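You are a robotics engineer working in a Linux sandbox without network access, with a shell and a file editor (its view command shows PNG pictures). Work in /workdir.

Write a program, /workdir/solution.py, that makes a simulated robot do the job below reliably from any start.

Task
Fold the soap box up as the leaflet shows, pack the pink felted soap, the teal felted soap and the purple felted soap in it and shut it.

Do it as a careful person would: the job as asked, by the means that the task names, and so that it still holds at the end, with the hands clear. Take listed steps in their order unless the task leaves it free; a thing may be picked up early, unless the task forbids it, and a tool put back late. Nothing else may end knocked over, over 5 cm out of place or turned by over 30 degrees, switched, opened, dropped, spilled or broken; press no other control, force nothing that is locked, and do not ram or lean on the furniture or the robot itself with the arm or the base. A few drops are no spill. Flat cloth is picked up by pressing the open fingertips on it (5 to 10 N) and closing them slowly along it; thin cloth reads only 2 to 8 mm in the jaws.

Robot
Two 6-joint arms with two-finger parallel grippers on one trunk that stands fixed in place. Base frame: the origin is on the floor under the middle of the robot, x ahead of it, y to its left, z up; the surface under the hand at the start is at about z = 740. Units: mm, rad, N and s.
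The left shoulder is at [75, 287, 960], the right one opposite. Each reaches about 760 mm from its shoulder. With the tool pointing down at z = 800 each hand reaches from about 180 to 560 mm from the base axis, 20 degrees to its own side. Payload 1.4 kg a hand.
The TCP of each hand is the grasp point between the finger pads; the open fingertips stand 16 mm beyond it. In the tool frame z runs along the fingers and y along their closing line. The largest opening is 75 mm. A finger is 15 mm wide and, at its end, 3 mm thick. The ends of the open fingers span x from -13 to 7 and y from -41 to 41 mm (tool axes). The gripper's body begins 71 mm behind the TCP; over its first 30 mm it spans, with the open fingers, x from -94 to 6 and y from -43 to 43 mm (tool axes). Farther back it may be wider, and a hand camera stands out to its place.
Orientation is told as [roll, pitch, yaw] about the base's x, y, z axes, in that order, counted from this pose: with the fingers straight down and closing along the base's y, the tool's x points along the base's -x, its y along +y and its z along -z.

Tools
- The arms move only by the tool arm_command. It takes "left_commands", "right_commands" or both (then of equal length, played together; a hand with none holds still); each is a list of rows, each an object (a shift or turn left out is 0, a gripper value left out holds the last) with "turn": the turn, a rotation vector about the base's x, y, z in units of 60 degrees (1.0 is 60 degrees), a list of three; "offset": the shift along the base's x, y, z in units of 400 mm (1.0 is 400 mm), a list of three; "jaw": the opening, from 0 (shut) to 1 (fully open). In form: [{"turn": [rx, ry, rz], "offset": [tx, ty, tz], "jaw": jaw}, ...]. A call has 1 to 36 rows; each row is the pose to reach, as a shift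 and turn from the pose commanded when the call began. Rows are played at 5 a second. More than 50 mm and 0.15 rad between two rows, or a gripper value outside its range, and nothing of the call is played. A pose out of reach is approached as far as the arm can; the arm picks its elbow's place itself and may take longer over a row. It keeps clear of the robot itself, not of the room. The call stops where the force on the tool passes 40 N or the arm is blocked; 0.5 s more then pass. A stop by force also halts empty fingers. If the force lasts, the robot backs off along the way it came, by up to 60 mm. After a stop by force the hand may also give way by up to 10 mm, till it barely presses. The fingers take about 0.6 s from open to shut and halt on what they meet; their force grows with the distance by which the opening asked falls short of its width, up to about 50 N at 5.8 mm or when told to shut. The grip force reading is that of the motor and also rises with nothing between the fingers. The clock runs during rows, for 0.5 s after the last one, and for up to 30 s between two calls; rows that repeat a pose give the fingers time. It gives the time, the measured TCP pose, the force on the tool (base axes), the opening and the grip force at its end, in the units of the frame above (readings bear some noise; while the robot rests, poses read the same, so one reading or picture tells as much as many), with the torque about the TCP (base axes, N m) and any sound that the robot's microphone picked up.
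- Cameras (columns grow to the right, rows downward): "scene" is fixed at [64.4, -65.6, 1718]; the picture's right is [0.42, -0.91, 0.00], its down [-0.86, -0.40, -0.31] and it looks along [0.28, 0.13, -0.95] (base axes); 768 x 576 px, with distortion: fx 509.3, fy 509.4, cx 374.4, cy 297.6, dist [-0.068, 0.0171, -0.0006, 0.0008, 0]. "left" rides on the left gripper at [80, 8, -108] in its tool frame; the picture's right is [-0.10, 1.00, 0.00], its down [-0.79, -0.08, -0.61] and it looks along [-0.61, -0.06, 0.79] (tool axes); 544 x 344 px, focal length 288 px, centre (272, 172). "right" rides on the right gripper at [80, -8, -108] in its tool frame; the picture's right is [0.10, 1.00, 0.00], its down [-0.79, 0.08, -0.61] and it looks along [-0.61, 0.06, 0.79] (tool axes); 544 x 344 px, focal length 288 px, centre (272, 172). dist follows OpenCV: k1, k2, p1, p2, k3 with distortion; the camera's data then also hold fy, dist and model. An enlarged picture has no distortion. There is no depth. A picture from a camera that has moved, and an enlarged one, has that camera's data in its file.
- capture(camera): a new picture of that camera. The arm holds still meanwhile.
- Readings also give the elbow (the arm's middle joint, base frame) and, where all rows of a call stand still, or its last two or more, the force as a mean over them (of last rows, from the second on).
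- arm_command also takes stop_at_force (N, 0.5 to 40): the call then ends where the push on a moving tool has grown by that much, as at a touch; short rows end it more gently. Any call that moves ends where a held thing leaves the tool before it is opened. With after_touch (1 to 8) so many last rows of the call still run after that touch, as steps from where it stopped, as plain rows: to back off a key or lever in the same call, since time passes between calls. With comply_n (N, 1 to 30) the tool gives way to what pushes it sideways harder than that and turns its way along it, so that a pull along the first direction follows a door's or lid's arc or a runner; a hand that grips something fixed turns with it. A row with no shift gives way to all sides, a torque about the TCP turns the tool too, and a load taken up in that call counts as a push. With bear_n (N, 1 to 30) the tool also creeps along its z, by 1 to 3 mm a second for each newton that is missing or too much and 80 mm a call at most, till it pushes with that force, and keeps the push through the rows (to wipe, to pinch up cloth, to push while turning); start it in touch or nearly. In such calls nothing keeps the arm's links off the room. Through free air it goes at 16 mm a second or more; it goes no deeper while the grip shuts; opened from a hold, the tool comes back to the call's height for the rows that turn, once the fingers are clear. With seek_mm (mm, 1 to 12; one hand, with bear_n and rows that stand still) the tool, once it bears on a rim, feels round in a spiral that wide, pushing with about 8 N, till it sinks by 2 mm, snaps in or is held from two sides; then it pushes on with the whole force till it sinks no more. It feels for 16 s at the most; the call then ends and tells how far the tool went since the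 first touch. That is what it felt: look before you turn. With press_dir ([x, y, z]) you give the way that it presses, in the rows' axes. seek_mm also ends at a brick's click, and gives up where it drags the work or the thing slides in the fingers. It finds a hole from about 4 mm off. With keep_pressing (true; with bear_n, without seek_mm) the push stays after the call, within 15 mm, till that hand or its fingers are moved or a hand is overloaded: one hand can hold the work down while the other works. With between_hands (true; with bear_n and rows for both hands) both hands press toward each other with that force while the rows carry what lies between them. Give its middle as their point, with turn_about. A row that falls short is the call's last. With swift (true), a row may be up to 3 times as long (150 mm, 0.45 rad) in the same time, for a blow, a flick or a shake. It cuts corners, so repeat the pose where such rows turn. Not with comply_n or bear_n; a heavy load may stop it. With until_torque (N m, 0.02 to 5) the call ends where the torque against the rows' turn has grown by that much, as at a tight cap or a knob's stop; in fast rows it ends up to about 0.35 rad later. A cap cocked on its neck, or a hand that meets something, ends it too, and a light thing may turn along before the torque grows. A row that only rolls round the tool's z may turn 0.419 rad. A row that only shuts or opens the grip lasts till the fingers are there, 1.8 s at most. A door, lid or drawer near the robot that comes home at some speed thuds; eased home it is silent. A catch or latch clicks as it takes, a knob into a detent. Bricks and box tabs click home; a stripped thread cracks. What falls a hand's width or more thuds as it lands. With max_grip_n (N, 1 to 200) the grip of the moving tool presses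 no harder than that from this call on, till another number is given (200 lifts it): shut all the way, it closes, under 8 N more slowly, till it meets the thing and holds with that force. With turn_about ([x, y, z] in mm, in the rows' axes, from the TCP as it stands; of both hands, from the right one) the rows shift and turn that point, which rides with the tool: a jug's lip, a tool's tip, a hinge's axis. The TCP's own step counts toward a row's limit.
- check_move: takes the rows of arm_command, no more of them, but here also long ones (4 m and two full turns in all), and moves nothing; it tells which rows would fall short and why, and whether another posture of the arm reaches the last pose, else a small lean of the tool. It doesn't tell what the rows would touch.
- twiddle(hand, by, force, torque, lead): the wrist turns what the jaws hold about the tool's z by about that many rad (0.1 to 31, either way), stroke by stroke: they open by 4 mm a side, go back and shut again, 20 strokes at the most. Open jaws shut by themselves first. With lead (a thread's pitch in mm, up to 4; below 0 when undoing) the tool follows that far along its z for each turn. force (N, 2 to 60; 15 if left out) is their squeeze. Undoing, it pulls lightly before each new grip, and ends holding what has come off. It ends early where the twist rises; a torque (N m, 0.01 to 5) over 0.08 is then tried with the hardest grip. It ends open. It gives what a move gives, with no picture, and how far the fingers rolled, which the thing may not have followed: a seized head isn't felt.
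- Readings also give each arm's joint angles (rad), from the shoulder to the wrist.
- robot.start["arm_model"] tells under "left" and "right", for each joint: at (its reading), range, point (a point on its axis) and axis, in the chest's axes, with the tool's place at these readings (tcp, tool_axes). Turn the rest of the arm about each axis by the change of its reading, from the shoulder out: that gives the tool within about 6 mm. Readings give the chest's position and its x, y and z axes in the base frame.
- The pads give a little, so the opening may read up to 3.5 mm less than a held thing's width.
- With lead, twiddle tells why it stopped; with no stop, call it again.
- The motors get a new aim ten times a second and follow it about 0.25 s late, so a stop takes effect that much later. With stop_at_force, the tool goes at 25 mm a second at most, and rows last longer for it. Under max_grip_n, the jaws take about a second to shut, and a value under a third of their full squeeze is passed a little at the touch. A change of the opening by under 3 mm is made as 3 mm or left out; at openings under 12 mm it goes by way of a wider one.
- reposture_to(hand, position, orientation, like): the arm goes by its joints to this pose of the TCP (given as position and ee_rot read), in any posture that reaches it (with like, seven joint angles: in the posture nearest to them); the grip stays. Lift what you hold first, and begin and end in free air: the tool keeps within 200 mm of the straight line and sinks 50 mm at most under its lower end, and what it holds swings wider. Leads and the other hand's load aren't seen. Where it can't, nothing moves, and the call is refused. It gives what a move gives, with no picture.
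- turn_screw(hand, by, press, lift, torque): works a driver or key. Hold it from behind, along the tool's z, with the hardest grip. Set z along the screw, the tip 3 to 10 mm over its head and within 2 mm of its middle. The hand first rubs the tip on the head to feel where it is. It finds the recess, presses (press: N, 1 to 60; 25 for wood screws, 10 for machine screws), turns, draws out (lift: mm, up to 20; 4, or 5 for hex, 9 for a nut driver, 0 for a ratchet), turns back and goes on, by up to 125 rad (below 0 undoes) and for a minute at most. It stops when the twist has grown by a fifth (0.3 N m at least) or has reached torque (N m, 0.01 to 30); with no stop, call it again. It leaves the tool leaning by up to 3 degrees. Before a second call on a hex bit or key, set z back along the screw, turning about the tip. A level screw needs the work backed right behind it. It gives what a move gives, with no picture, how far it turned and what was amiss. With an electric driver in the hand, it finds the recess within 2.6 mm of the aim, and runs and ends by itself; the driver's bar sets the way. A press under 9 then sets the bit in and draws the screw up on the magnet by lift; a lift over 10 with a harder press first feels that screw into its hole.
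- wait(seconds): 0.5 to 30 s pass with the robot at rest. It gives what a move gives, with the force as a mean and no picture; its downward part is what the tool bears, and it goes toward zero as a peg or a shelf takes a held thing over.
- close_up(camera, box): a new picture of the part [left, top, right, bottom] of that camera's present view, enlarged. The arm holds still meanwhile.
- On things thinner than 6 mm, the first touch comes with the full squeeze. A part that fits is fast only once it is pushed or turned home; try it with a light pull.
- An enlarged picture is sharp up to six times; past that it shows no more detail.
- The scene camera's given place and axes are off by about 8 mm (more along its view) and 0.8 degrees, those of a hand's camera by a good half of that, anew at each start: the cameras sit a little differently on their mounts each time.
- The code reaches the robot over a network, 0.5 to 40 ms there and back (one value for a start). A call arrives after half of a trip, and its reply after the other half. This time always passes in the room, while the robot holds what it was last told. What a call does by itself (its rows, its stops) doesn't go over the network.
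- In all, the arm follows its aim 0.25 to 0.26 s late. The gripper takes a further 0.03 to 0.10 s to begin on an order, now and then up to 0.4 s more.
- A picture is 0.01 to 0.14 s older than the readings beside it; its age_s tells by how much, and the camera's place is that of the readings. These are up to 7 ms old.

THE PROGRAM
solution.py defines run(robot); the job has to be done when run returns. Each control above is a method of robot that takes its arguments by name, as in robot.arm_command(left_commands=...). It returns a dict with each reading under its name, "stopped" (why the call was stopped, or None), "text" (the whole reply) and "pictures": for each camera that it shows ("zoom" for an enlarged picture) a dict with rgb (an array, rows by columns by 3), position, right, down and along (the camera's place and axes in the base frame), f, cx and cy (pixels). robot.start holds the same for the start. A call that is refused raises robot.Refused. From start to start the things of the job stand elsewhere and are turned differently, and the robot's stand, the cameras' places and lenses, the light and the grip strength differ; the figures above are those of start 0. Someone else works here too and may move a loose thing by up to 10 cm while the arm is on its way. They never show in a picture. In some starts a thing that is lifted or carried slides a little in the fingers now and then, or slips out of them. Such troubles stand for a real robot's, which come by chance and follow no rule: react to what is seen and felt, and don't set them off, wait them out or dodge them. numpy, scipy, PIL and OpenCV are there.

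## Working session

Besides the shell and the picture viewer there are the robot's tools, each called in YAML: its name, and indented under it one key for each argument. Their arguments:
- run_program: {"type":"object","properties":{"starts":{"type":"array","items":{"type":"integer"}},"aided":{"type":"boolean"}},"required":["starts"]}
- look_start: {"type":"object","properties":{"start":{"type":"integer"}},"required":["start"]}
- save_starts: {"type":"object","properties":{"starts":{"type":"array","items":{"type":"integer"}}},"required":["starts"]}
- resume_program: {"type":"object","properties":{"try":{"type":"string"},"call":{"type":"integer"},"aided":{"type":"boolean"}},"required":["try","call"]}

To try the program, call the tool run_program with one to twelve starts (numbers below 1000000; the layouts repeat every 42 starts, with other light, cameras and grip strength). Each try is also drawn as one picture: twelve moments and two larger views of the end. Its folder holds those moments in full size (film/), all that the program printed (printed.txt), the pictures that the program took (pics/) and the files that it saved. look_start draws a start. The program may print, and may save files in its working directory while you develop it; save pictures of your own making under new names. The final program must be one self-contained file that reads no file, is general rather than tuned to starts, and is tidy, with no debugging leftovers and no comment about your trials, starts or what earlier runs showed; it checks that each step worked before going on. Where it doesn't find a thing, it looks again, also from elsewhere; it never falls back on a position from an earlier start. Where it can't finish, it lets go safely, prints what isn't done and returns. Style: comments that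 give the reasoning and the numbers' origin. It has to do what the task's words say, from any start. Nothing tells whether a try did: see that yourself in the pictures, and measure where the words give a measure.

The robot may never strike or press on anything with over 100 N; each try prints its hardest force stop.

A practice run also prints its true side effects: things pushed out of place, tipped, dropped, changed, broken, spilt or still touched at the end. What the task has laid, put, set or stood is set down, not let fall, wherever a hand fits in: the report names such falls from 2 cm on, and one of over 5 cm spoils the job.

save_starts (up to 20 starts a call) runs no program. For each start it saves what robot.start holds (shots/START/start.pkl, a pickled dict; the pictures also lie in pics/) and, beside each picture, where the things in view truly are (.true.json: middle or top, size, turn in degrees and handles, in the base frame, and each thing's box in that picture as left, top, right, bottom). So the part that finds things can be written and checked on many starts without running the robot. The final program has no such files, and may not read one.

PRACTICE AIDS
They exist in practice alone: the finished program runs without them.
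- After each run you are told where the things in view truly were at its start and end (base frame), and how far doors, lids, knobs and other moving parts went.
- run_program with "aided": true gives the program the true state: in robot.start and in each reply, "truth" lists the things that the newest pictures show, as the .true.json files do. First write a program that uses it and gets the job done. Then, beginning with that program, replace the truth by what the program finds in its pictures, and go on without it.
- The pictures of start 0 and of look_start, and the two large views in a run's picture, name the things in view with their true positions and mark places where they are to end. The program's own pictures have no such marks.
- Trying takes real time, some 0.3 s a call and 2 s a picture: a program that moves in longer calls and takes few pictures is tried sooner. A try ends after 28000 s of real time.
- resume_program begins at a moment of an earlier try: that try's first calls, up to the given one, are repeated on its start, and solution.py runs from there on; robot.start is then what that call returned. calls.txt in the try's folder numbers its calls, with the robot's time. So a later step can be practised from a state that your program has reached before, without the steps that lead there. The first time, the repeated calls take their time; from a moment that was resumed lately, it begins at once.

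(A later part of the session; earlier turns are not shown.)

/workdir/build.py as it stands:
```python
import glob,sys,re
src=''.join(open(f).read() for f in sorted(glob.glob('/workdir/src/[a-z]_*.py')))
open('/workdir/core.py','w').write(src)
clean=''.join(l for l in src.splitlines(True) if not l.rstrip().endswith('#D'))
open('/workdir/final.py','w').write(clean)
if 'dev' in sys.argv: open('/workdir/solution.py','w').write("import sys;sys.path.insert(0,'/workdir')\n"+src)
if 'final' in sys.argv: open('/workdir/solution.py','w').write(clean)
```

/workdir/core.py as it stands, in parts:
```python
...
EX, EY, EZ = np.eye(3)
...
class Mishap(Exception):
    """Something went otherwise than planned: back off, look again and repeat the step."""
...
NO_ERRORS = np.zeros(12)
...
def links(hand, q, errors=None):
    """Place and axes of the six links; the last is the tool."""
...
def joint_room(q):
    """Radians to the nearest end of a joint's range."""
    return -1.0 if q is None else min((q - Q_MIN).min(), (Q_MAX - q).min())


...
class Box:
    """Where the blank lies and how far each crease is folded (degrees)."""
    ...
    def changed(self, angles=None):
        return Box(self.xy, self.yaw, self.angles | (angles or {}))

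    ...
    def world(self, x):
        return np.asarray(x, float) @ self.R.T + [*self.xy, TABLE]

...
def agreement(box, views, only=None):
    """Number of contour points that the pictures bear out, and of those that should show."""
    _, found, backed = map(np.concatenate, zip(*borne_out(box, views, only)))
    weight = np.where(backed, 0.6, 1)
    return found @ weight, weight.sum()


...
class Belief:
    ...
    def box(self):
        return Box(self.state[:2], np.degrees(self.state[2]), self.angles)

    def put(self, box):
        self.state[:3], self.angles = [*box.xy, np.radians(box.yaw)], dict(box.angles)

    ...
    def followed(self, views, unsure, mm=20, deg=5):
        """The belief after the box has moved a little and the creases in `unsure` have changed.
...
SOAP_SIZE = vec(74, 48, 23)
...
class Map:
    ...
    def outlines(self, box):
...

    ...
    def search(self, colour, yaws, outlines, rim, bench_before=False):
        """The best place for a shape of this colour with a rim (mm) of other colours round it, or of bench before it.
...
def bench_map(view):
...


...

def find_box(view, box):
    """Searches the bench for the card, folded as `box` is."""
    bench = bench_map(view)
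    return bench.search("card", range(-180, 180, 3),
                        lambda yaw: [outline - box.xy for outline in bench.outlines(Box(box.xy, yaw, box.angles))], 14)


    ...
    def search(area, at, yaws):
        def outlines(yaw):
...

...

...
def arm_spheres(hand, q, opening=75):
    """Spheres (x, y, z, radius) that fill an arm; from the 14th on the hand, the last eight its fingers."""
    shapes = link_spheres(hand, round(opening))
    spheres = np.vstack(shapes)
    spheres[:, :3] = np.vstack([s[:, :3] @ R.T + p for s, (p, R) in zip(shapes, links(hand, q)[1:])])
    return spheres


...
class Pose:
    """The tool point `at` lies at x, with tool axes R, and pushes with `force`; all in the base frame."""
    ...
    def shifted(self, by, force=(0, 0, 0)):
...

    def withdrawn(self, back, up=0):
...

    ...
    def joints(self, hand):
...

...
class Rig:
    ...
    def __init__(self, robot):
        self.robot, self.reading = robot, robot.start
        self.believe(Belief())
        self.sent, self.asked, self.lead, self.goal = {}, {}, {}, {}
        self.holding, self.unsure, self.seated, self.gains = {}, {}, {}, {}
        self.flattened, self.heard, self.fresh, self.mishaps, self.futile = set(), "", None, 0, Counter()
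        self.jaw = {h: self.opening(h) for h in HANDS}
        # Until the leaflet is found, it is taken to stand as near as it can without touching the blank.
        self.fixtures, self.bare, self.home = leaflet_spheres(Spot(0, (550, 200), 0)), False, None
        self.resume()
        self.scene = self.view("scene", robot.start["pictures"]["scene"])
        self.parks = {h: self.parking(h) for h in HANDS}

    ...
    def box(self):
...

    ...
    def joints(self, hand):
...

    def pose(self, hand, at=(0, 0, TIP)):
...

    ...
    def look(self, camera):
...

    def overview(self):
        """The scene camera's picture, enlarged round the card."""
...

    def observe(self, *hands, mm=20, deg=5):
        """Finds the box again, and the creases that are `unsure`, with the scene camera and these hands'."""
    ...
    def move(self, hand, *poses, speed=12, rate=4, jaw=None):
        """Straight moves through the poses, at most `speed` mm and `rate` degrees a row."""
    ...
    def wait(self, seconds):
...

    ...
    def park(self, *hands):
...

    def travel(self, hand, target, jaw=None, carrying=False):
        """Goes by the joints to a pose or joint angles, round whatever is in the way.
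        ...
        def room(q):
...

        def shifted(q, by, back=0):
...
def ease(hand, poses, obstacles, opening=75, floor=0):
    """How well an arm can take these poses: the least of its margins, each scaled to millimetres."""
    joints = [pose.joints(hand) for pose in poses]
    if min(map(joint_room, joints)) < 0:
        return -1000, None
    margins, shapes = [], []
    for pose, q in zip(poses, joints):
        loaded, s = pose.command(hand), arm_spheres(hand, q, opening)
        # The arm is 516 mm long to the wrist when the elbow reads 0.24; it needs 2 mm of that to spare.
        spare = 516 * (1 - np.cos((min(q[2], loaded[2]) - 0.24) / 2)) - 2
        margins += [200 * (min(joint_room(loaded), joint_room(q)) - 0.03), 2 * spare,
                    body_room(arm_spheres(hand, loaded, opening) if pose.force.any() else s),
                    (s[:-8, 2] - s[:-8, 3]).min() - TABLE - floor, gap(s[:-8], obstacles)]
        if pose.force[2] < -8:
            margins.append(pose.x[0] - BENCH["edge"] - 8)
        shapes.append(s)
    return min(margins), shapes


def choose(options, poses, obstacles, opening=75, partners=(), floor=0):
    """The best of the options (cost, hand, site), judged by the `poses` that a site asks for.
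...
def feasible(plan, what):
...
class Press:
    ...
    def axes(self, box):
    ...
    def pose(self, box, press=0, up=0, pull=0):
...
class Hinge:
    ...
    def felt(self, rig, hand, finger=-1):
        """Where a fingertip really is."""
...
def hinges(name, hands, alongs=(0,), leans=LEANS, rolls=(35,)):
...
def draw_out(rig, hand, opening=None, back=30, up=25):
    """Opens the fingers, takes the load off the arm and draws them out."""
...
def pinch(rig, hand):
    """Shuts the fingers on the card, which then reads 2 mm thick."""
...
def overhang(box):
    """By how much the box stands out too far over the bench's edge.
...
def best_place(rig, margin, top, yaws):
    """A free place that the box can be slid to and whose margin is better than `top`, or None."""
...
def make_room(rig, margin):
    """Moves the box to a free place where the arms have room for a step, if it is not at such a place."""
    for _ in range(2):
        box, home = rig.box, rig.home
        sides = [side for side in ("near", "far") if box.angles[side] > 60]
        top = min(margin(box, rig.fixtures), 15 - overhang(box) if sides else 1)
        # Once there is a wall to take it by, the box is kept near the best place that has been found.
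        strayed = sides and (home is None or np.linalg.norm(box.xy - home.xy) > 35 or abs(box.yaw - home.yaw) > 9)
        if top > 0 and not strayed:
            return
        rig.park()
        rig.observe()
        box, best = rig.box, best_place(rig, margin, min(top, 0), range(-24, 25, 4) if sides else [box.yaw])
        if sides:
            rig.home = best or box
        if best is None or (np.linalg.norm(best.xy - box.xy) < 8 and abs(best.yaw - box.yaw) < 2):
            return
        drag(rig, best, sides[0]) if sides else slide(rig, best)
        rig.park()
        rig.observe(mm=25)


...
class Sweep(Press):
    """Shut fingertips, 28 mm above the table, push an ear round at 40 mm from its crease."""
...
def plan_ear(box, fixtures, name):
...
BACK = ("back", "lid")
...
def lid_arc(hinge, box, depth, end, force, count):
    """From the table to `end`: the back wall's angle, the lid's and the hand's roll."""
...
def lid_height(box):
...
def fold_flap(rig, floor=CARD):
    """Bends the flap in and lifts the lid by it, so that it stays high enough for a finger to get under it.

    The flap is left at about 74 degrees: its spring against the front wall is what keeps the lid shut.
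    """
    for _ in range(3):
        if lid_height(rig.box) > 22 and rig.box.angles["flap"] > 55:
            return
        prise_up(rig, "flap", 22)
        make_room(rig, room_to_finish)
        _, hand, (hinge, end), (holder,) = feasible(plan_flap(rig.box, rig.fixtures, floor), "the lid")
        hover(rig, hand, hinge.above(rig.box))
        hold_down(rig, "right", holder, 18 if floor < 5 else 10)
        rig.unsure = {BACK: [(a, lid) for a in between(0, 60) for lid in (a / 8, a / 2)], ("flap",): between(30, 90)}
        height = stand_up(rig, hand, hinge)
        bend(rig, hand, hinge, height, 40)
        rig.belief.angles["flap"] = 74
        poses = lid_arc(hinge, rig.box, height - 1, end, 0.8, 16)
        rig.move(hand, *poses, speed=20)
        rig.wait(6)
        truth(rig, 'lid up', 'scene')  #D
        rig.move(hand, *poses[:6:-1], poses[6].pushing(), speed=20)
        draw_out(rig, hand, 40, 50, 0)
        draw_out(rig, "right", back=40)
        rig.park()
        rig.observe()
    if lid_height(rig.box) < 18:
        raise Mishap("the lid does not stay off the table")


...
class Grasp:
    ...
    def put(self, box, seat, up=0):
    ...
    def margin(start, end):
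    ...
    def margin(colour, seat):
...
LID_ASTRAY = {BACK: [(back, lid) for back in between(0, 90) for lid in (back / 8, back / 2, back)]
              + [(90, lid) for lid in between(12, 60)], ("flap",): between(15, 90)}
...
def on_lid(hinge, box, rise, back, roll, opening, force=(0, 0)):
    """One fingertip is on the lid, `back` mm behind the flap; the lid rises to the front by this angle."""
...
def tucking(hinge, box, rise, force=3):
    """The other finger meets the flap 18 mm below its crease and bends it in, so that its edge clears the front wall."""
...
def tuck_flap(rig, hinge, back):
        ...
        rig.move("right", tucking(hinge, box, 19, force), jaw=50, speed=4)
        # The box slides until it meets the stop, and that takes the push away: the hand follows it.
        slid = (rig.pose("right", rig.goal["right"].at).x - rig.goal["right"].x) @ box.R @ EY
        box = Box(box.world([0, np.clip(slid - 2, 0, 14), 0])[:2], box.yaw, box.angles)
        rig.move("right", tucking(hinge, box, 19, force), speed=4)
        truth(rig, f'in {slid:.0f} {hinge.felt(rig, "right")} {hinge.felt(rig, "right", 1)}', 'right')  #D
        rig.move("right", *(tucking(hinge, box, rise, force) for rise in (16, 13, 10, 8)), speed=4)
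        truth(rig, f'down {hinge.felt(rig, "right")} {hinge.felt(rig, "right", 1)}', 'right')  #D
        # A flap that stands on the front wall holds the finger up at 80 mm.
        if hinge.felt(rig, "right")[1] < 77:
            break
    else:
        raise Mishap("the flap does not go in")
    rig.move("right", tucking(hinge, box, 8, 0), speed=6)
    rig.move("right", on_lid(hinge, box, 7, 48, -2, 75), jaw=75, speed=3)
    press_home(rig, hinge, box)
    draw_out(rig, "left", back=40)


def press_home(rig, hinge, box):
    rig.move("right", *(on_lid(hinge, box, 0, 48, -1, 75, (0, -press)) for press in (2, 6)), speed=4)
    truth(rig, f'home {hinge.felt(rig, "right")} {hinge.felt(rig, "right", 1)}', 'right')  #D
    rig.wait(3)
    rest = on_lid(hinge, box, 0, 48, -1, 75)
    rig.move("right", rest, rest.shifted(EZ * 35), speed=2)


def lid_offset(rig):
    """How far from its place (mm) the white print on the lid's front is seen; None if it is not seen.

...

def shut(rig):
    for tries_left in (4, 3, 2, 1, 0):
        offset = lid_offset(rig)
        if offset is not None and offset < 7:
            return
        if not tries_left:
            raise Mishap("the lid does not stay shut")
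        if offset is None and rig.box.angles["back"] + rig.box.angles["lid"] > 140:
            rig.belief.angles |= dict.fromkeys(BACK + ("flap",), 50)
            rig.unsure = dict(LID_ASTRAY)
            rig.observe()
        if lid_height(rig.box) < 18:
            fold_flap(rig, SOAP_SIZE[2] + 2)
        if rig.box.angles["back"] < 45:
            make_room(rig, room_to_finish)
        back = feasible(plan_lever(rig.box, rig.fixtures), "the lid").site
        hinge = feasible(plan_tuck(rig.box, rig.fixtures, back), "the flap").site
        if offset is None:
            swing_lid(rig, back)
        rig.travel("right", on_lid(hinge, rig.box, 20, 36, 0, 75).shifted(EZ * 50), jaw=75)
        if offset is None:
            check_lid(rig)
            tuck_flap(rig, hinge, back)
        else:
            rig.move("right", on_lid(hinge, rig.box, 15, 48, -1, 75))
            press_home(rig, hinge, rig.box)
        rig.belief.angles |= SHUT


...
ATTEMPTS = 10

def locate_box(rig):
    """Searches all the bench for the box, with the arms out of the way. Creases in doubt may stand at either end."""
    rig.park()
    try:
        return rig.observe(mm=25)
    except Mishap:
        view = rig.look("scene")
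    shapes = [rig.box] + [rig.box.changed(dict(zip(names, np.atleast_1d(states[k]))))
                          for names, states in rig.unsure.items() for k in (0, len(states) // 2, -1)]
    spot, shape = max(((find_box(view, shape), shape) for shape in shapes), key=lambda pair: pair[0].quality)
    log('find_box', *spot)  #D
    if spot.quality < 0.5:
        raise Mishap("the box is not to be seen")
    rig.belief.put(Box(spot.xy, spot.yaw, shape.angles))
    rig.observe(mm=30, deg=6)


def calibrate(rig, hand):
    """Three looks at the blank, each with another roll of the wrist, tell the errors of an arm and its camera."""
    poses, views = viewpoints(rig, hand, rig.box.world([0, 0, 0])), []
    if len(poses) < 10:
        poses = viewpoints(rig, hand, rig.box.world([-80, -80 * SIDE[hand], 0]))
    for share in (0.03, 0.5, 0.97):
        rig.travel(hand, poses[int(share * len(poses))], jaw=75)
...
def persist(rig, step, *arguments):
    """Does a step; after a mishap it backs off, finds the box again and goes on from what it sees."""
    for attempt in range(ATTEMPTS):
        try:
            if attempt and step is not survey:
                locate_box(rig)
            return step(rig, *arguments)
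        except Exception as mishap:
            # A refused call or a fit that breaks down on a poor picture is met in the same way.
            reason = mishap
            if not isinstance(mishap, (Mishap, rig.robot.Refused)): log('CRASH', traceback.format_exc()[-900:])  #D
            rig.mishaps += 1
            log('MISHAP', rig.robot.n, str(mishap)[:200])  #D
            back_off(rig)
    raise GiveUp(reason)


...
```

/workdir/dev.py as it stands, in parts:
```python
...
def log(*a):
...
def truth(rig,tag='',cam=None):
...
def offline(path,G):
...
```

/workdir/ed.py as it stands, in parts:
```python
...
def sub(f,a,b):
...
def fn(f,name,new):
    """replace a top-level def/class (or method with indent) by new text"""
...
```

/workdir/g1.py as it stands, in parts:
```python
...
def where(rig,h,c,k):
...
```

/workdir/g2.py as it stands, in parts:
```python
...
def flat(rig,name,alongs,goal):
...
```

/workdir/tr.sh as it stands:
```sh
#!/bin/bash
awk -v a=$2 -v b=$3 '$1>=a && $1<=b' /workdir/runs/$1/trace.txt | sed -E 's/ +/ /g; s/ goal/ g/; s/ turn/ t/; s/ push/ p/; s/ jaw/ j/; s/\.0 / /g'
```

```bash
cd /workdir; cat ed.py; rm -rf src_bak19; cp -r src src_bak19; grep -n "body_room\|arm_spheres(" src/*.py; cat dev.py | head -150
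```

```text
import re
def sub(f,a,b):
    f='/workdir/src/'+[x for x in __import__('os').listdir('/workdir/src') if x.startswith(f)][0] if len(f)==1 else f
    s=open(f).read();assert s.count(a)==1,(f,s.count(a),a[:60]);open(f,'w').write(s.replace(a,b))
def fn(f,name,new):
    """replace a top-level def/class (or method with indent) by new text"""
    f='/workdir/src/'+[x for x in __import__('os').listdir('/workdir/src') if x.startswith(f)][0]
    s=open(f).read();m=re.search(r'^( *)(def|class) '+name+r'\b.*?\n(?=\n+(?:\1)?\S|\Z)',s,re.S|re.M);assert m,name
    ind=m.group(1);start=m.start();lines=s[start:].split('\n');k=1
    while k<len(lines) and (not lines[k].strip() or lines[k].startswith(ind+' ')): k+=1
    while not lines[k-1].strip(): k-=1
    rest='\n'.join(lines[k:])
    open(f,'w').write(s[:start]+(new.strip('\n')+'\n'+rest if new else rest.lstrip('\n')))
src/d_move.py:35:def arm_spheres(hand, q, opening=75):
src/d_move.py:43:def body_room(spheres):
src/d_move.py:125:            self.scene.cover(arm_spheres(hand, aside(swing)))
src/d_move.py:172:        return arm_spheres(hand, self.joints(hand), self.opening(hand))
src/d_move.py:320:        s = arm_spheres(hand, q, opening)
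src/e_plan.py:19:        loaded, s = pose.command(hand), arm_spheres(hand, q, opening)
src/e_plan.py:23:                    body_room(arm_spheres(hand, loaded, opening) if pose.force.any() else s),
src/g_pack.py:254:    other = [arm_spheres("left", pose.joints("left"), 0) for pose in (lever(back, box, 160), behind(back, box, 6, 1.5))]
import pickle,time,sys,traceback
import numpy as np,cv2
np.set_printoptions(precision=1,suppress=True,linewidth=200)
from card import NAMES as _N
TN={'soap box '+v:k.replace('F',' front ear').replace('B',' back ear').replace('W',' wing') for k,v in _N.items()}
class D: out=None;last={};n=0;t0=time.process_time()
def log(*a):
    if D.out is None: D.out=open('log.txt','w')
    print(*[round(float(x),1) if isinstance(x,(float,np.floating)) else x for x in a],file=D.out,flush=True)
class Spy:
    """logs odd texts, counts calls, keeps truth"""
    def __init__(s,r,n=0): s._r=r;s.n=n;s.start=r.start;s.T={};s.Refused=r.Refused;s.note(r.start)
    def note(s,d):
        s.new={t['name']:t for t in d.get('truth',[])};s.T.update(s.new)
    def __getattr__(s,k):
        def f(**kw):
            d=getattr(s._r,k)(**kw);s.n+=1
            if k in('capture','close_up'): s.note(d)
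            else:
                x=[l[:200].replace('; the commanded pose is now the measured one','') for l in d['text'].split('\n') if not l.startswith(('left_','right_','chest','t:','stops so far','left joints allow','right joints allow'))]
                if x and k=='arm_command': log('  TEXT',s.n,x)
            return d
        return f
short=lambda k:''.join(w[0] for w in k.split()).upper() if ' ' in k else k
def true_angles(rig): return {TN[k]:t['now'] for k,t in rig.robot.T.items() if k in TN}
def truth(rig,tag='',cam=None):
    if cam and rig.robot.T: rig.robot.capture(camera=cam)
    b=rig.robot.T.get('soap box');a=true_angles(rig);ch={k:v for k,v in a.items() if abs(v-D.last.get(k,0))>1.5};D.last.update(ch)
    log(rig.robot.n,tag,'(%d %d %d%s)'%(*b['centre'][:2],b['yaw'],' tilt %d'%b['tilt'] if b.get('tilt') else '') if b else '',' '.join(f'{short(k)}={v:.0f}' for k,v in ch.items()))
def pack_view(v):
    d={k:x for k,x in v.__dict__.items() if k not in('tan','light','raw')};d['rgb']=cv2.imencode('.png',np.clip(v.rgb,0,255).astype(np.uint8))[1];d['covered']=cv2.imencode('.png',v.covered)[1];return d
def unpack(d,View):
    v=View.__new__(View);v.__dict__.update(d);s=v.rgb=cv2.imdecode(d['rgb'],1).astype(np.float32);v.covered=cv2.imdecode(d['covered'],0)
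    v.tan=s[...,0]-s[...,1];v.light=s[...,0]+s[...,1]+8;return v
def seen(rig,views,new,ratio):
    b=new.box;T=true_angles(rig);U=[n for c in rig.unsure for n in c]
    pickle.dump(([pack_view(v) for v in views],rig.belief.__dict__,dict(rig.unsure),T,rig.robot.T.get('soap box')),open(f'v{rig.robot.n:04d}.pkl','wb'))
    odd=' '.join('!%s=%.0f'%(short(k),b.angles[k]) for k in T if abs(T[k]-b.angles[k])>6 and k not in U)
    truth(rig,'  seen %.0f %.0f %.0f %s %s %.2f |'%(*b.xy,b.yaw,' '.join('%s=%.0f'%(short(k),b.angles[k]) for k in U),odd,ratio))
class Box_: pass
def keep(rig,name):
    d={k:v for k,v in rig.__dict__.items() if k!='robot'};d['edge']=type(rig).view.__globals__['BENCH']['edge'];d['reading']={k:v for k,v in rig.reading.items() if k!='pictures'}
    class P(pickle.Pickler):
        def persistent_id(s,o): return o.__name__ if isinstance(o,type) and o.__module__==type(rig).__module__ else None
    P(open(name+'.pkl','wb')).dump((d,rig.robot.n));log('KEEP',name,'call',rig.robot.n,'cpu %d'%(time.process_time()-D.t0))
def restore(robot,path,G):
    class U(pickle.Unpickler):
        def persistent_load(s,k): return G[k]
    d,n=U(open('/workdir/runs/'+path+'.pkl','rb')).load();rig=G['Rig'].__new__(G['Rig']);rig.__dict__.update(d);rig.robot=Spy(robot,n)
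    for h in rig.sent:
        if isinstance(rig.sent[h],tuple): rig.sent[h]=rig.asked[h]+rig.lead[h]
    B=rig.belief
    if len(B.state)==33:
        i=np.r_[0:9,15:27,33:45];s=np.zeros(45);s[i]=B.state;c=np.diag(np.r_[[1]*3,np.tile([1]*6+[9]*3+[1e-5]*3+[1]*6,2),[1]*6]*1.);c[np.ix_(i,i)]=B.cov;B.state,B.cov=s,c
        for h in rig.parks: rig.parks[h]=rig.parks[h]-B.arm_errors(h)[:6]
    rig.believe(B);G['BENCH']['edge']=rig.edge
    if not hasattr(rig,'flattened'): rig.flattened=set()
    if not hasattr(rig,'futile'): rig.futile=G['Counter']()
    if not hasattr(rig,'mishaps'): rig.mishaps=0
    if not hasattr(rig,'bare'): rig.bare=np.zeros((191,321),bool)
    return rig
def offline(path,G):
    D.out=sys.stdout;return restore(type('R',(),{'start':{},'Refused':0}),path,G)
def overlay(G,box,view,name,s=2):
    im=cv2.resize(np.clip(view.rgb,0,255).astype(np.uint8),None,fx=s,fy=s,interpolation=cv2.INTER_CUBIC)
    _,_,px,_,backed=G['visible_edges'](box,view)
    for p,b in zip(px,backed): cv2.circle(im,tuple(int(round(x)) for x in (p+.5)*s-.5),1,(0,80,255) if b else (255,0,0),-1)
    cv2.imwrite(name,im[...,::-1])
def dev_run(robot,G):
    import json,os
    cfg=json.load(open('/workdir/cfg.json'));first=0;G['ATTEMPTS']=cfg.get('attempts',2)
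    if 'resume' in cfg:
        a,b=cfg['resume'].split('/');rig=restore(robot,(a if '_' in a else a+'_'+os.getcwd().split('_')[-1])+'/'+b,G);first=cfg['step']
        if 'code' in cfg: exec(open('/workdir/'+cfg['code']).read(),G|{'rig':rig})
    else: rig=G['Rig'](Spy(robot))
    for k,(name,*step) in enumerate(G['STEPS']):
        if k<first or k>cfg.get('last',99): continue
        log('STEP',k,name)
        try: G['persist'](rig,*step)
        except G['GiveUp'] as e: log('GIVEUP',e);return
        except Exception: log('CRASH',traceback.format_exc()[-900:]);return
        keep(rig,'s%d'%k)
    if 'after' in cfg: exec(open('/workdir/'+cfg['after']).read(),G|{'rig':rig})
    if 'last' not in cfg: G['back_off'](rig);rig.wait(5);truth(rig,'END','scene');log('DONE t',rig.reading['t'])

def trace(rig,hands):
    from scipy.spatial.transform import Rotation
    if not hasattr(D,'tr'): D.tr=open('trace.txt','w')
    who=[f.name for f in traceback.extract_stack() if f.name not in('trace','together','follow','move','grip')][-1]
    f=lambda x:' '.join('%5.1f'%k for k in x);b=rig.box
    for h in hands:
        g=rig.goal[h];p=rig.pose(h,g.at)
        print('%d %-10s %s goal %s off %s turn %s F %s push %s jaw %.0f/%.1f %.0fN |%.0f|'%(rig.robot.n,who[:10],h[0],f(b.local(g.x)),f((p.x-g.x)@b.R),f(np.degrees(Rotation.from_matrix(p.R@g.R.T).as_rotvec())@b.R),f(g.force@b.R),f(rig.push(h,g.at)@b.R),rig.jaw[h],rig.opening(h),rig.reading[h+'_gripper_force'],np.linalg.norm(rig.reading[h+'_contact_force'])),file=D.tr,flush=True)

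def brief(s):
    if isinstance(s,tuple): return [brief(x) for x in s]
    if not hasattr(s,'__dict__'): return s
    s=getattr(s,'hinge',s)
    return {k: (round(float(v)) if np.isscalar(v) else v) for k, v in vars(s).items() if (np.isscalar(v) and not isinstance(v, str)) or k=='rolls'}
```

```bash
cd /workdir; sed -n '/^class Sweep/,/^FRONT =/p' src/f_fold.py; ./tr.sh 102_start60 478 572 | cut -c1-150 | head -70
```

```text
class Sweep(Press):
    """Shut fingertips, 28 mm above the table, push an ear round at 40 mm from its crease."""

    def __init__(self, name, tilt, away, spin):
        self.far, self.back = 1 if "far" in name else -1, 1 if "back" in name else -1
        super().__init__(vec(HALF * self.far, 83.2 * self.back, 28), tilt, away, spin)

    def way(self, angle):
        return vec(-self.far * sin(angle), self.back * cos(angle), 0)

    def at(self, box, offset, force=np.zeros(3)):
        return Pose(box.world(self.spot + offset), self.axes(box), force=box.R @ force)

    def behind(self, box, angle, force=0, clear=0):
        """A hand that leans over the ear meets its upper edge, 19 mm above the tips."""
        normal = self.way(angle + 90)
        clear += 7 + max(level(self.away) @ normal, 0) * 19 * np.tan(np.radians(self.tilt))
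        return self.at(box, self.way(angle) * 40 - normal * clear, normal * force)

    def above(self, box, angle):
        return self.behind(box, angle, clear=14).shifted(EZ * 85)


def plan_ear(box, fixtures, name):
    hand, start = "right" if "front" in name else "left", box.angles[name]

    def poses(sweep):
        return [sweep.above(box, min(start, 0)), sweep.behind(box, start, clear=14), sweep.behind(box, 80, 1),
                sweep.behind(box, 160, 2), sweep.above(box, 60)]

    sweeps = [Sweep(name, *way) for way in itertools.product((10, 22, 34, 44), range(0, 360, 45), range(0, 360, 30))]
    # At the end the hand should lean away from the ear, and the fingers' straight edge should face it.
    options = [(s.tilt / 10 + max(level(s.away) @ s.way(240), 0) * s.tilt / 5 + 2 - 2 * s.axes(Box((0, 0), 0))[:, 0] @ s.way(240),
                hand, s) for s in sweeps if level(s.away)[1] * SIDE[hand] < 0.1]
    side, end = PANELS[name][0], SIDE[hand]
    clamps = [Clamp(Hinge(side, along * end, flip, lean * end * (1 if side == "near" else -1)))
              for along, lean, flip in itertools.product((35, 55, 15), (28, 40, 15), (1, -1))]
    return choose(options, poses, fixtures, 0, [Partner(OTHER[hand], box, fixtures, clamps, 10, [side])], 50)


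def fold_ear(rig, name):
    """Pushes an ear round. The other hand holds its wall: tilting inward, it would jam the ear on the card below."""
    # The back wall would jam on an ear that stands out. A front ear has to spring against its wall,
    # or the inner wall comes down on top of it.
    goal, enough = (137, 72) if "front" in name else (160, 84)
    for extra in (0, 8, 16):
        if rig.box.angles[name] > enough:
            return
        make_room(rig, lambda box, fixtures: plan_ear(box, fixtures, name).margin)
        _, hand, sweep, (holder,) = feasible(plan_ear(rig.box, rig.fixtures, name), "the " + name)
        hover(rig, hand, sweep.above(rig.box, min(rig.box.angles[name], 0)))
        box, other, start = rig.box, OTHER[hand], rig.box.angles[name]
        rig.unsure = unsure = {(PANELS[name][0],): between(78, 96), (name,): between(-45, 108)}
        rig.travel(other, holder.pose(box, up=50), jaw=44)
        clamp(rig, other, holder)
        rig.move(other, holder.pose(box, 10), speed=5)
        rig.holding[other] = rig.goal[other]
        rig.move(hand, sweep.above(box, start), jaw=0)
        rig.move(hand, sweep.behind(box, start, clear=16), speed=15)
        rig.settle(hand, 2)
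        rig.move(hand, *(sweep.behind(box, a, max(a, 0) / 130) for a in np.linspace(start, goal + extra, 14)), speed=8)
        rig.wait(6)
        truth(rig, f'swept {box.local(rig.pose(hand).x) - box.local(rig.goal[hand].x)}', hand)  #D
        rig.move(hand, *(sweep.behind(box, a) for a in (140, 110, 80, 60)), sweep.above(box, 60))
        rig.move(other, rig.pose(other))
        draw_out(rig, other, 30, 30, 30)
        hover(rig, hand, sweep.above(rig.box, 0))
        if rig.box.angles[name] < enough:
            look_again(rig, hand, rig.box.world(sweep.spot), unsure)
    if rig.box.angles[name] < enough - 6:
        raise Mishap("the " + name + " does not stay in")


# ---------------------------------------------------------------- the front wall

FRONT = ("front", "top", "inner")
482 clamp l g -87.5 55 61 off -3.8 -0.4 -1.6 t -0.2 0.4 0.1 F 0 0 0 p 0.4 0.4 1 j 44/44.1 0N |2|
483 clamp l g -87.5 55 26 off -3.7 -1.5 -1.6 t -0.2 0.5 0.1 F 0 0 0 p 0.2 1.1 1.8 j 44/44.1 0N |2|
488 pinch l g -87.5 55 26 off -0.1 -1.5 0.8 t -0.1 0.2 -0.1 F 0 0 0 p -0.1 0.4 -0 j 0/2 57N |2|
489 fold_ear l g -87.5 55 26 off -0.4 -0.4 0.3 t -0 0.1 0.1 F 0 0 -10 p 0.1 0 -10.1 j 0/2 57N |14|
490 fold_ear r g -118.5 -121.9 113 off -1.6 -3 -1.3 t -0.6 0.2 0.1 F 0 0 0 p 0.2 0.3 0.2 j 0/0 44N |4|
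490 fold_ear l g -87.5 55 26 off -0.1 -0.2 0.1 t 0 0 0.1 F 0 0 -10 p 0 0 -10 j 0/2 57N |13|
494 back_off r g -119.7 -125 109 off -0 -0 0 t -0 0 -0 F 0 0 0 p 0 0 -0 j 0/0 44N |1|
495 draw_out r g -119.7 -125 109 off 0.9 -0 0 t -0 0 -0.1 F 0 0 0 p -0.2 0.1 -0.1 j 16/15.9 0N |1|
496 draw_out r g -101 -142.6 166.4 off 0.1 -1.4 -1.2 t -0.1 0.1 -0.2 F 0 0 0 p -0 0.1 0.2 j 16/15.9 0N |3|
497 back_off l g -88 47.7 29.9 off 0.5 -0.2 0.4 t -0 -0.1 0.1 F 0 0 0 p -0 -0.1 -0.3 j 0/2 57N |3|
498 draw_out l g -88 47.7 29.9 off 0.5 -0.2 0.4 t -0 -0.1 0.1 F 0 0 0 p -0 -0.1 -0.3 j 60/60.3 0N |1|
499 draw_out l g -88.9 68.7 90 off 1.7 1 0.4 t -0 -0.3 0 F 0 0 0 p -0.1 -0.4 -0.5 j 60/60.3 0N |3|
506 back_off r g -114.8 -125.1 112.5 off 0.8 -0.2 -0.3 t -0.1 -0.1 -0.2 F 0 0 0 p -0.2 0.1 -0 j 75/75.1 0N |4|
507 draw_out r g -114.8 -125.1 112.5 off 0.8 -0.2 -0.3 t -0.1 -0.1 -0.2 F 0 0 0 p -0.2 0.1 -0 j 75/75.1 0N |3|
508 draw_out r g -96.4 -143.2 169.6 off 1 0.7 -0.8 t -0.2 0.1 0.1 F 0 0 0 p -0.1 -0.2 0.3 j 75/75.1 0N |3|
515 clamp l g -87.5 55 61 off -2.8 -0.6 -1.4 t -0.2 0.6 -0.3 F 0 0 0 p 0.2 0.5 1.1 j 44/44.4 0N |3|
516 clamp l g -87.5 55 26 off -3.1 -0.5 0.3 t -0.3 0.7 -0.3 F 0 0 0 p 0.6 -0.5 -0.6 j 44/44.4 0N |1|
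521 pinch l g -87.5 55 26 off 2 -0.1 0.4 t 0.1 -0.2 -0 F 0 0 0 p -0.4 0.3 0.1 j 0/2 57N |1|
522 fold_ear l g -87.5 55 26 off 1.8 0.8 -0.4 t 0.2 -0.3 0.1 F 0 0 -10 p -0.2 0.2 -9.6 j 0/2 57N |14|
523 fold_ear r g -116.8 -123.1 113 off -1.3 0.1 -1.5 t -0.2 0 0.1 F 0 0 0 p 0.4 -0.4 0.8 j 0/0 44N |2|
523 fold_ear l g -87.5 55 26 off 1.8 0.8 -0.4 t 0.2 -0.3 0.1 F 0 0 -10 p -0.2 0.2 -9.6 j 0/2 57N |12|
527 back_off r g -118.7 -122.3 44.3 off 0.9 0.1 -0 t 0 -0 -0.1 F 0 0 0 p -0.2 0 -0.1 j 0/0 44N |2|
528 draw_out r g -118.7 -122.3 44.3 off 0.4 0.2 -0.2 t 0.1 -0.2 0.2 F 0 0 0 p -0 -0 0.1 j 16/15.9 0N |1|
529 draw_out r g -100.5 -139.9 101.4 off 0.7 0.2 -1.1 t -0.1 -0 -0.2 F 0 0 0 p -0 -0.2 0.5 j 16/15.9 0N |3|
530 back_off l g -86.4 48.3 29.3 off 0 0.2 0.3 t -0 0.1 -0 F 0 0 0 p 0.1 -0.3 -0.4 j 0/2 57N |0|
531 draw_out l g -86.4 48.3 29.3 off -0.2 -0.3 0.8 t -0 0.1 -0.1 F 0 0 0 p 0.1 -0.3 -0.7 j 60/59.7 0N |1|
532 draw_out l g -87.9 69.2 89.8 off 2 1.2 0 t -0.2 -0.2 0.3 F 0 0 0 p -0.2 -0.3 -0.2 j 60/59.7 0N |3|
540 clamp l g -87.5 55 61 off -0.4 -0.5 -1.6 t -0.2 0.4 -0.1 F 0 0 0 p -0.3 1 1.7 j 44/43.5 0N |2|
541 clamp l g -87.5 55 26 off -1.9 -1.1 0.9 t -0.2 0.4 0 F 0 0 0 p 0.4 -0.3 -0.7 j 44/43.5 0N |2|
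546 pinch l g -87.5 55 26 off -1.1 -1 -0.8 t -0.3 0.3 0.2 F 0 0 0 p -0.1 0.8 1.1 j 0/2 57N |1|
547 fold_ear l g -87.5 55 26 off -0.7 -1 -1.3 t -0.1 -0 -0.1 F 0 0 -10 p -0.3 1.1 -8.4 j 0/2 57N |11|
548 fold_ear r g -113.3 -123 113 off 3.1 4.2 -0.2 t 0.4 -0 0.3 F 0 0 0 p -0.4 -0.5 0.3 j 0/0 44N |2|
548 fold_ear l g -87.5 55 26 off -0.7 -0.5 -1.3 t -0.1 -0 -0 F 0 0 -10 p -0.2 0.8 -8.6 j 0/2 57N |12|
552 back_off r g -115.8 -124 38.7 off 0.4 -0.3 -0 t -0.1 0 -0.1 F 0 0 0 p -0.1 0.1 -0 j 0/0 44N |3|
553 draw_out r g -115.8 -124 38.7 off 0.3 -0.8 -0.1 t -0.2 0 -0.1 F 0 0 0 p -0.1 0.1 -0.1 j 16/15.9 0N |3|
554 draw_out r g -103.4 -136.7 100.4 off -0.2 0.3 -2.1 t -0.3 0.1 -0.4 F 0 0 0 p 0.2 -0.3 0.9 j 16/15.9 0N |3|
555 back_off l g -88.2 48.1 28.5 off 0.1 -0.9 0.2 t -0.1 0 -0.1 F 0 0 0 p -0.2 0.5 0.4 j 0/2 57N |1|
556 draw_out l g -88.2 48.1 28.5 off 0.7 -0.9 0.9 t -0.2 0 -0.1 F 0 0 0 p -0.2 0.2 -0.2 j 60/60 0N |1|
557 draw_out l g -88.8 68.7 88.9 off 2.5 1.1 0.6 t 0.1 -0.3 0.3 F 0 0 0 p -0.2 -0.4 -0.6 j 60/60 0N |3|
565 clamp l g -87.5 55 61 off -1.9 -0.9 -0.6 t -0.1 0.6 0 F 0 0 0 p 0.1 0.4 0.6 j 44/44.1 0N |3|
566 clamp l g -87.5 55 26 off -1.1 -0.6 0 t -0.2 0.6 -0.1 F 0 0 0 p 0.1 0.1 0.1 j 44/44.1 0N |2|
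567 pinch l g -87.5 55 26 off -0.8 -1.2 0 t -0.4 0.6 0.1 F 0 0 0 p -0.1 0.5 0.4 j 0/2 57N |2|
568 fold_ear l g -87.5 55 26 off -0.9 -0 -0.7 t -0.2 0.3 0.3 F 0 0 -10 p 0 0.1 -9.5 j 0/2 56N |12|
569 fold_ear r g -112.6 -123.4 113 off 0.3 4.6 2.2 t 0.7 -0.1 0.4 F 0 0 0 p -0 -0.4 -0.4 j 0/0 44N |3|
569 fold_ear l g -87.5 55 26 off -0.9 -0.5 -0.7 t -0.2 0.4 0.3 F 0 0 -10 p -0.1 0.4 -9.3 j 0/2 57N |12|
```

```bash
cd /workdir; python3 - <<'E'
from ed import *
sub('d','''def arm_spheres(hand, q, opening=75):''','''def arm_spheres(hand, q, opening=75, errors=None):''')
sub('d','''zip(shapes, links(hand, q)[1:])''','''zip(shapes, links(hand, q, errors)[1:])''')
fn('d','body_room','''
def body_room(hand, q, opening):
    """Distance of wrist and hand from where the controller, by its own readings, stops them before the robot's body."""
    s = arm_spheres(hand, q, opening, NO_ERRORS)[13:]
    return (s[:, 0] - s[:, 3] - np.where(s[:, 2] - s[:, 3] < 880, 160, 135)).min()
''')
sub('e','''        margins += [200 * (min(joint_room(loaded), joint_room(q)) - 0.03), 2 * spare,
                    body_room(arm_spheres(hand, loaded, opening) if pose.force.any() else s),
''','''        margins += [200 * (min(joint_room(loaded), joint_room(q)) - 0.03), 2 * spare, body_room(hand, loaded, opening),
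''')
E
python3 build.py dev; cat > t.py <<'E'
import core,dev,numpy as np
G=vars(core);rig=dev.offline('102_start60/s2',G)
globals().update({k:v for k,v in G.items() if not k.startswith('__')})
for xy,yaw,site,places in [((325,194),-13,(34,315,180),[(-119.7,-125,109)]),((329,192),-13,(34,315,180),[(-114.8,-125.1,112.5),(-118.7,-122.3,44.3)]),((335,191),-13,(22,315,180),[(-115.8,-124,38.7)])]:
    b=Box(xy,yaw,rig.box.angles);s=Sweep('near front ear',*site)
    for p in places:
        q=Pose(b.world(p),s.axes(b)).joints('right')
        for o in (0,75):
            t=arm_spheres('right',q,o)[13:]
            print(p,o,body_room('right',q,o),(t[:,0]-t[:,3]-np.where(t[:,2]-t[:,3]<880,160,135)).min())
b=Box((325,194),-13,rig.box.angles)
print(plan_ear(b,rig.fixtures,'near front ear').margin)
E
python3 t.py
```

```text
(-119.7, -125, 109) 0 5.592130386394814 14.295501713989921
(-119.7, -125, 109) 75 -30.02395986802611 -20.70156673282611
(-114.8, -125.1, 112.5) 0 14.679714586886945 23.047419926003244
(-114.8, -125.1, 112.5) 75 -20.958461365323757 -11.949648520812787
(-118.7, -122.3, 44.3) 0 -2.3110818141880713 10.176144674966935
(-118.7, -122.3, 44.3) 75 -24.567500030501236 -15.119828821312524
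(-115.8, -124, 38.7) 0 -3.76712732590687 8.557548026233803
(-115.8, -124, 38.7) 75 -23.790412964177875 -12.05337956559137
-6.980451028709297
```

```bash
cd /workdir; python3 - <<'E'
from ed import *
sub('g','''        # A flap that stands on the front wall holds the finger up at 80 mm.
        if hinge.felt(rig, "right")[1] < 77:
            break
    else:
        raise Mishap("the flap does not go in")
    rig.move("right", tucking(hinge, box, 8, 0), speed=6)
    rig.move("right", on_lid(hinge, box, 7, 48, -2, 75), jaw=75, speed=3)
    press_home(rig, hinge, box)
    draw_out(rig, "left", back=40)
''','''        # A flap that stands on the front wall holds the finger up at 80 mm. Let go above 70, it springs out over the wall.
        if (high := hinge.felt(rig, "right")[1]) < 77:
            rise = 8 - np.clip((high - 65) / 2, 0, 4)
            rig.move("right", tucking(hinge, box, rise, force), tucking(hinge, box, rise, 0), speed=4)
            truth(rig, f'lower {hinge.felt(rig, "right")} {hinge.felt(rig, "right", 1)}', 'right')  #D
            rig.move("right", on_lid(hinge, box, rise - 1, 48, -2, 75), jaw=75, speed=3)
            if press_home(rig, hinge, box):
                return draw_out(rig, "left", back=40)
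            rig.move("right", on_lid(hinge, box, 19, 36, 0, 75), speed=4)
    raise Mishap("the flap does not go in")
''')
fn('g','press_home','''
def press_home(rig, hinge, box):
    """Returns whether the lid has gone down, to 45 mm. A flap that is outside the wall holds it up at 57."""
    rig.move("right", *(on_lid(hinge, box, 0, 48, -1, 75, (0, -press)) for press in (2, 6)), speed=4)
    truth(rig, f'home {hinge.felt(rig, "right")} {hinge.felt(rig, "right", 1)}', 'right')  #D
    rig.wait(3)
    down, rest = hinge.felt(rig, "right")[1] < 52, on_lid(hinge, box, 0, 48, -1, 75)
    rig.move("right", rest, rest.shifted(EZ * 35), speed=2)
    return down
''')
sub('g','''def shut(rig):
''','''def lay_lid_back(rig):
    """A lid that has sprung open is so bent that its wings would run into the ears: it is taken by the flap and laid flat."""
    def poses(site):
        hinge, less = site
        arc = lid_arc(hinge, rig.box, 14, (back, lid, min(back + lid + flap - 90, 66) - less), 0, 16)[::-1]
        return [arc[0].withdrawn(50), *arc]

    back, lid, flap = (rig.box.angles[name] for name in BACK + ("flap",))
    options = [(cost + less / 4, hand, (hinge, less)) for cost, hand, hinge in hinges("flap", ["left"]) for less in (0, 12, 24)]
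    over, catch, *arc = poses(feasible(choose(options, poses, rig.fixtures, 60), "the lid").site)
    rig.travel("left", over, jaw=60)
    rig.unsure = dict(LID_ASTRAY)
    rig.move("left", catch)
    pinch(rig, "left")
    rig.move("left", *arc, speed=20)
    rig.wait(3)
    truth(rig, 'laid back', 'scene')  #D
    draw_out(rig, "left", 56)
    rig.park()
    rig.observe(mm=25)


def shut(rig):
''')
sub('g','''        if lid_height(rig.box) < 18:
            fold_flap(rig, SOAP_SIZE[2] + 2)
''','''        if rig.box.angles["back"] < 75 and rig.box.angles["lid"] > 25:
            lay_lid_back(rig)
        if rig.box.angles["back"] < 20 and (lid_height(rig.box) < 18 or rig.box.angles["flap"] < 60):
            fold_flap(rig, SOAP_SIZE[2] + 2)
''')
sub('f','''        if lid_height(rig.box) > 22 and rig.box.angles["flap"] > 55:''','''        if lid_height(rig.box) > 22 and rig.box.angles["flap"] > 60:''')
sub('f','''    for _ in range(2):
        box, home = rig.box, rig.home
        sides = [side for side in ("near", "far") if box.angles[side] > 60]
        top = min(margin(box, rig.fixtures), 15 - overhang(box) if sides else 1)
''','''    def spare(box, fixtures):
        """A step that has gone wrong gets more room."""
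        return margin(box, fixtures) - min(3 * rig.attempt, 9)

    for _ in range(2):
        box, home = rig.box, rig.home
        sides = [side for side in ("near", "far") if box.angles[side] > 60]
        top = min(spare(box, rig.fixtures), 15 - overhang(box) if sides else 1)
''')
sub('f','''best_place(rig, margin, min(top, 0), range''','''best_place(rig, spare, min(top, 0), range''')
sub('d','''        self.flattened, self.heard, self.fresh, self.mishaps, self.futile = set(), "", None, 0, Counter()
''','''        self.flattened, self.futile, self.heard, self.fresh = set(), Counter(), "", None
        self.mishaps = self.attempt = 0
''')
sub('h','''    for attempt in range(ATTEMPTS):
        try:
            if attempt and step''','''    for rig.attempt in range(ATTEMPTS):
        try:
            if rig.attempt and step''')
fn('c','find_box','''
def find_box(view, box, swing=180):
    """Searches the bench for the card, folded as `box` is and turned from it by `swing` degrees at most."""
    bench = bench_map(view)
    return bench.search("card", box.yaw + np.arange(-swing, swing, 3),
                        lambda yaw: [outline - box.xy for outline in bench.outlines(Box(box.xy, yaw, box.angles))], 14)
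''')
fn('h','locate_box','''
def locate_box(rig):
    """Looks for the box where it was, then on all the bench, in each of the shapes that it may have by now."""
    def fit(box):
        rig.belief.put(box)
        views = [rig.overview()]
        box = rig.belief.followed(views, rig.unsure, 25).box
        found, total = agreement(box, views)
        return (found - 10) / (total + 1), box

    rig.park()
    last = rig.box
    fits = [(0.5, last), fit(last)]
    if fits[1][0] < 0.75:
        view = rig.look("scene")
        shapes = [last] + [last.changed(dict(zip(names, np.atleast_1d(state))))
                           for names, states in rig.unsure.items() for state in states[::len(states) // 10 + 1]]
        for spot, shape in sorted(((find_box(view, shape, 45), shape) for shape in shapes), key=lambda pair: -pair[0].quality)[:3]:
            fits.append(fit(Box(spot.xy, spot.yaw, shape.angles)))
            log('find_box', *spot, fits[-1][0] * 100)  #D
    rig.belief.put(max(fits, key=lambda pair: pair[0])[1])
    rig.observe(mm=25)
''')
sub('/workdir/dev.py','''    if not hasattr(rig,'mishaps'): rig.mishaps=0
''','''    if not hasattr(rig,'mishaps'): rig.mishaps=0
    rig.attempt=0
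''')
E
python3 build.py dev; for s in 43 51 53 55 58 61 62 63 64 68 69; do grep -E "flap=[0-9]+ !top|seen.*back=.*flap=" runs/102_start$s/log.txt | sed -n '1,3p' | cut -c1-140; done; cat runs/102_start55/calls.txt | sed -n '984,994p'; cat runs/102_start61/calls.txt | sed -n '1048,1053p'
```

```text
719   seen 453 162 5 flap=19 !top=90 !inner=90 !FBE=97 0.94 | (453 157 5) flap=19
745   seen 453 160 5 flap=34 !top=90 !inner=90 !FBE=97 0.94 | (454 155 5) flap=33
777   seen 453 159 5 flap=44 !top=90 !inner=90 !FBE=97 0.93 | (454 155 5) back=5 flap=42 lid=-1
912   seen 363 178 2 flap=44  0.93 | (363 177 2) back=4 lid=-1 flap=42
1784   seen 376 121 3 back=8 lid=2 flap=72  0.93 | (377 119 3) lid=-1 flap=73
785   seen 448 118 -5 flap=42  0.95 | (446 116 -5) back=6 lid=-1 flap=41
1101   seen 417 129 -4 back=13 lid=1 flap=74  0.93 | (417 128 -4) back=14 lid=-1 flap=74
606   seen 386 219 -4 flap=25 !top=90 !inner=90 0.89 | (390 216 -4) flap=23
655   seen 388 216 -4 flap=44 !top=90 !inner=90 0.89 | (391 214 -4) back=4 lid=-1 flap=42
860   seen 390 211 -6 back=9 lid=2 flap=73 !top=90 !inner=90 0.87 | (395 213 -6) back=12 lid=-1
868   seen 387 174 1 flap=4 !top=90 0.86 | (387 173 1) flap=4
891   seen 387 169 1 flap=16 !top=90 0.86 | (388 167 1) flap=9
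918   seen 388 163 1 flap=24 !top=90 0.87 | (388 163 1) flap=23
648   seen 399 221 -5 flap=45  0.92 | (401 220 -5) back=4 flap=43 lid=-1
885   seen 409 216 -6 back=11 lid=1 flap=74 !FBE=102 0.93 | (411 217 -6) back=12 flap=74 lid=-1
1068   seen 406 219 -6 back=50 lid=51 flap=53 !NBE=99 !FBE=102 0.90 | (409 220 -6) back=50 flap=53 lid=51
641   seen 385 132 -7 flap=44  0.89 | (384 134 -7) back=5 lid=-1 flap=42
888   seen 393 125 -5 back=8 lid=1 flap=70  0.88 | (395 129 -4) back=9 lid=-1
678   seen 401 178 -9 flap=21 !top=90 !inner=90 0.98 | (402 174 -9) flap=19
704   seen 401 179 -10 flap=39 !top=90 !inner=90 0.98 | (403 174 -10) flap=37
733   seen 401 178 -9 flap=44 !top=90 !inner=90 0.95 | (403 174 -10) back=5 lid=-1 flap=42
725   seen 386 117 -4 flap=44 !FBE=102 0.93 | (386 114 -5) back=6 lid=-1 flap=42
945   seen 378 117 -7 back=9 lid=0 flap=74 !FBE=102 0.93 | (378 115 -7) lid=-1 flap=74
721   seen 438 145 -1 flap=20 !top=90 !inner=90 0.88 | (439 144 -1) flap=18
747   seen 436 147 -2 flap=37 !top=90 !inner=90 0.87 | (437 146 -2) flap=34
776   seen 436 146 -2 flap=44 !top=90 !inner=90 0.85 | (437 146 -2) back=6 lid=-1 flap=42
646   seen 456 140 -5 flap=43 !inner=90 !top=90 0.82 | (455 138 -5) back=6 lid=-1 flap=41
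887   seen 418 124 -1 back=8 lid=3 flap=73 !inner=90 !top=90 0.76 | (417 125 -1) back=10 lid=-1 flap=74
984 1822.9 s arm_command
985 1824.6 s arm_command
986 1826.6 s arm_command
987 1829.1 s arm_command
988 1836.3 s arm_command
989 1836.3 s close_up
990 1836.5 s close_up
991 1840.3 s arm_command
992 1841.5 s arm_command
993 1845.6 s arm_command
994 1852.8 s arm_command
1048 1942.2 s arm_command
1049 1943.0 s arm_command
1050 1945.9 s arm_command
1051 1945.9 s capture
1052 1948.6 s arm_command
1053 1949.5 s arm_command
```

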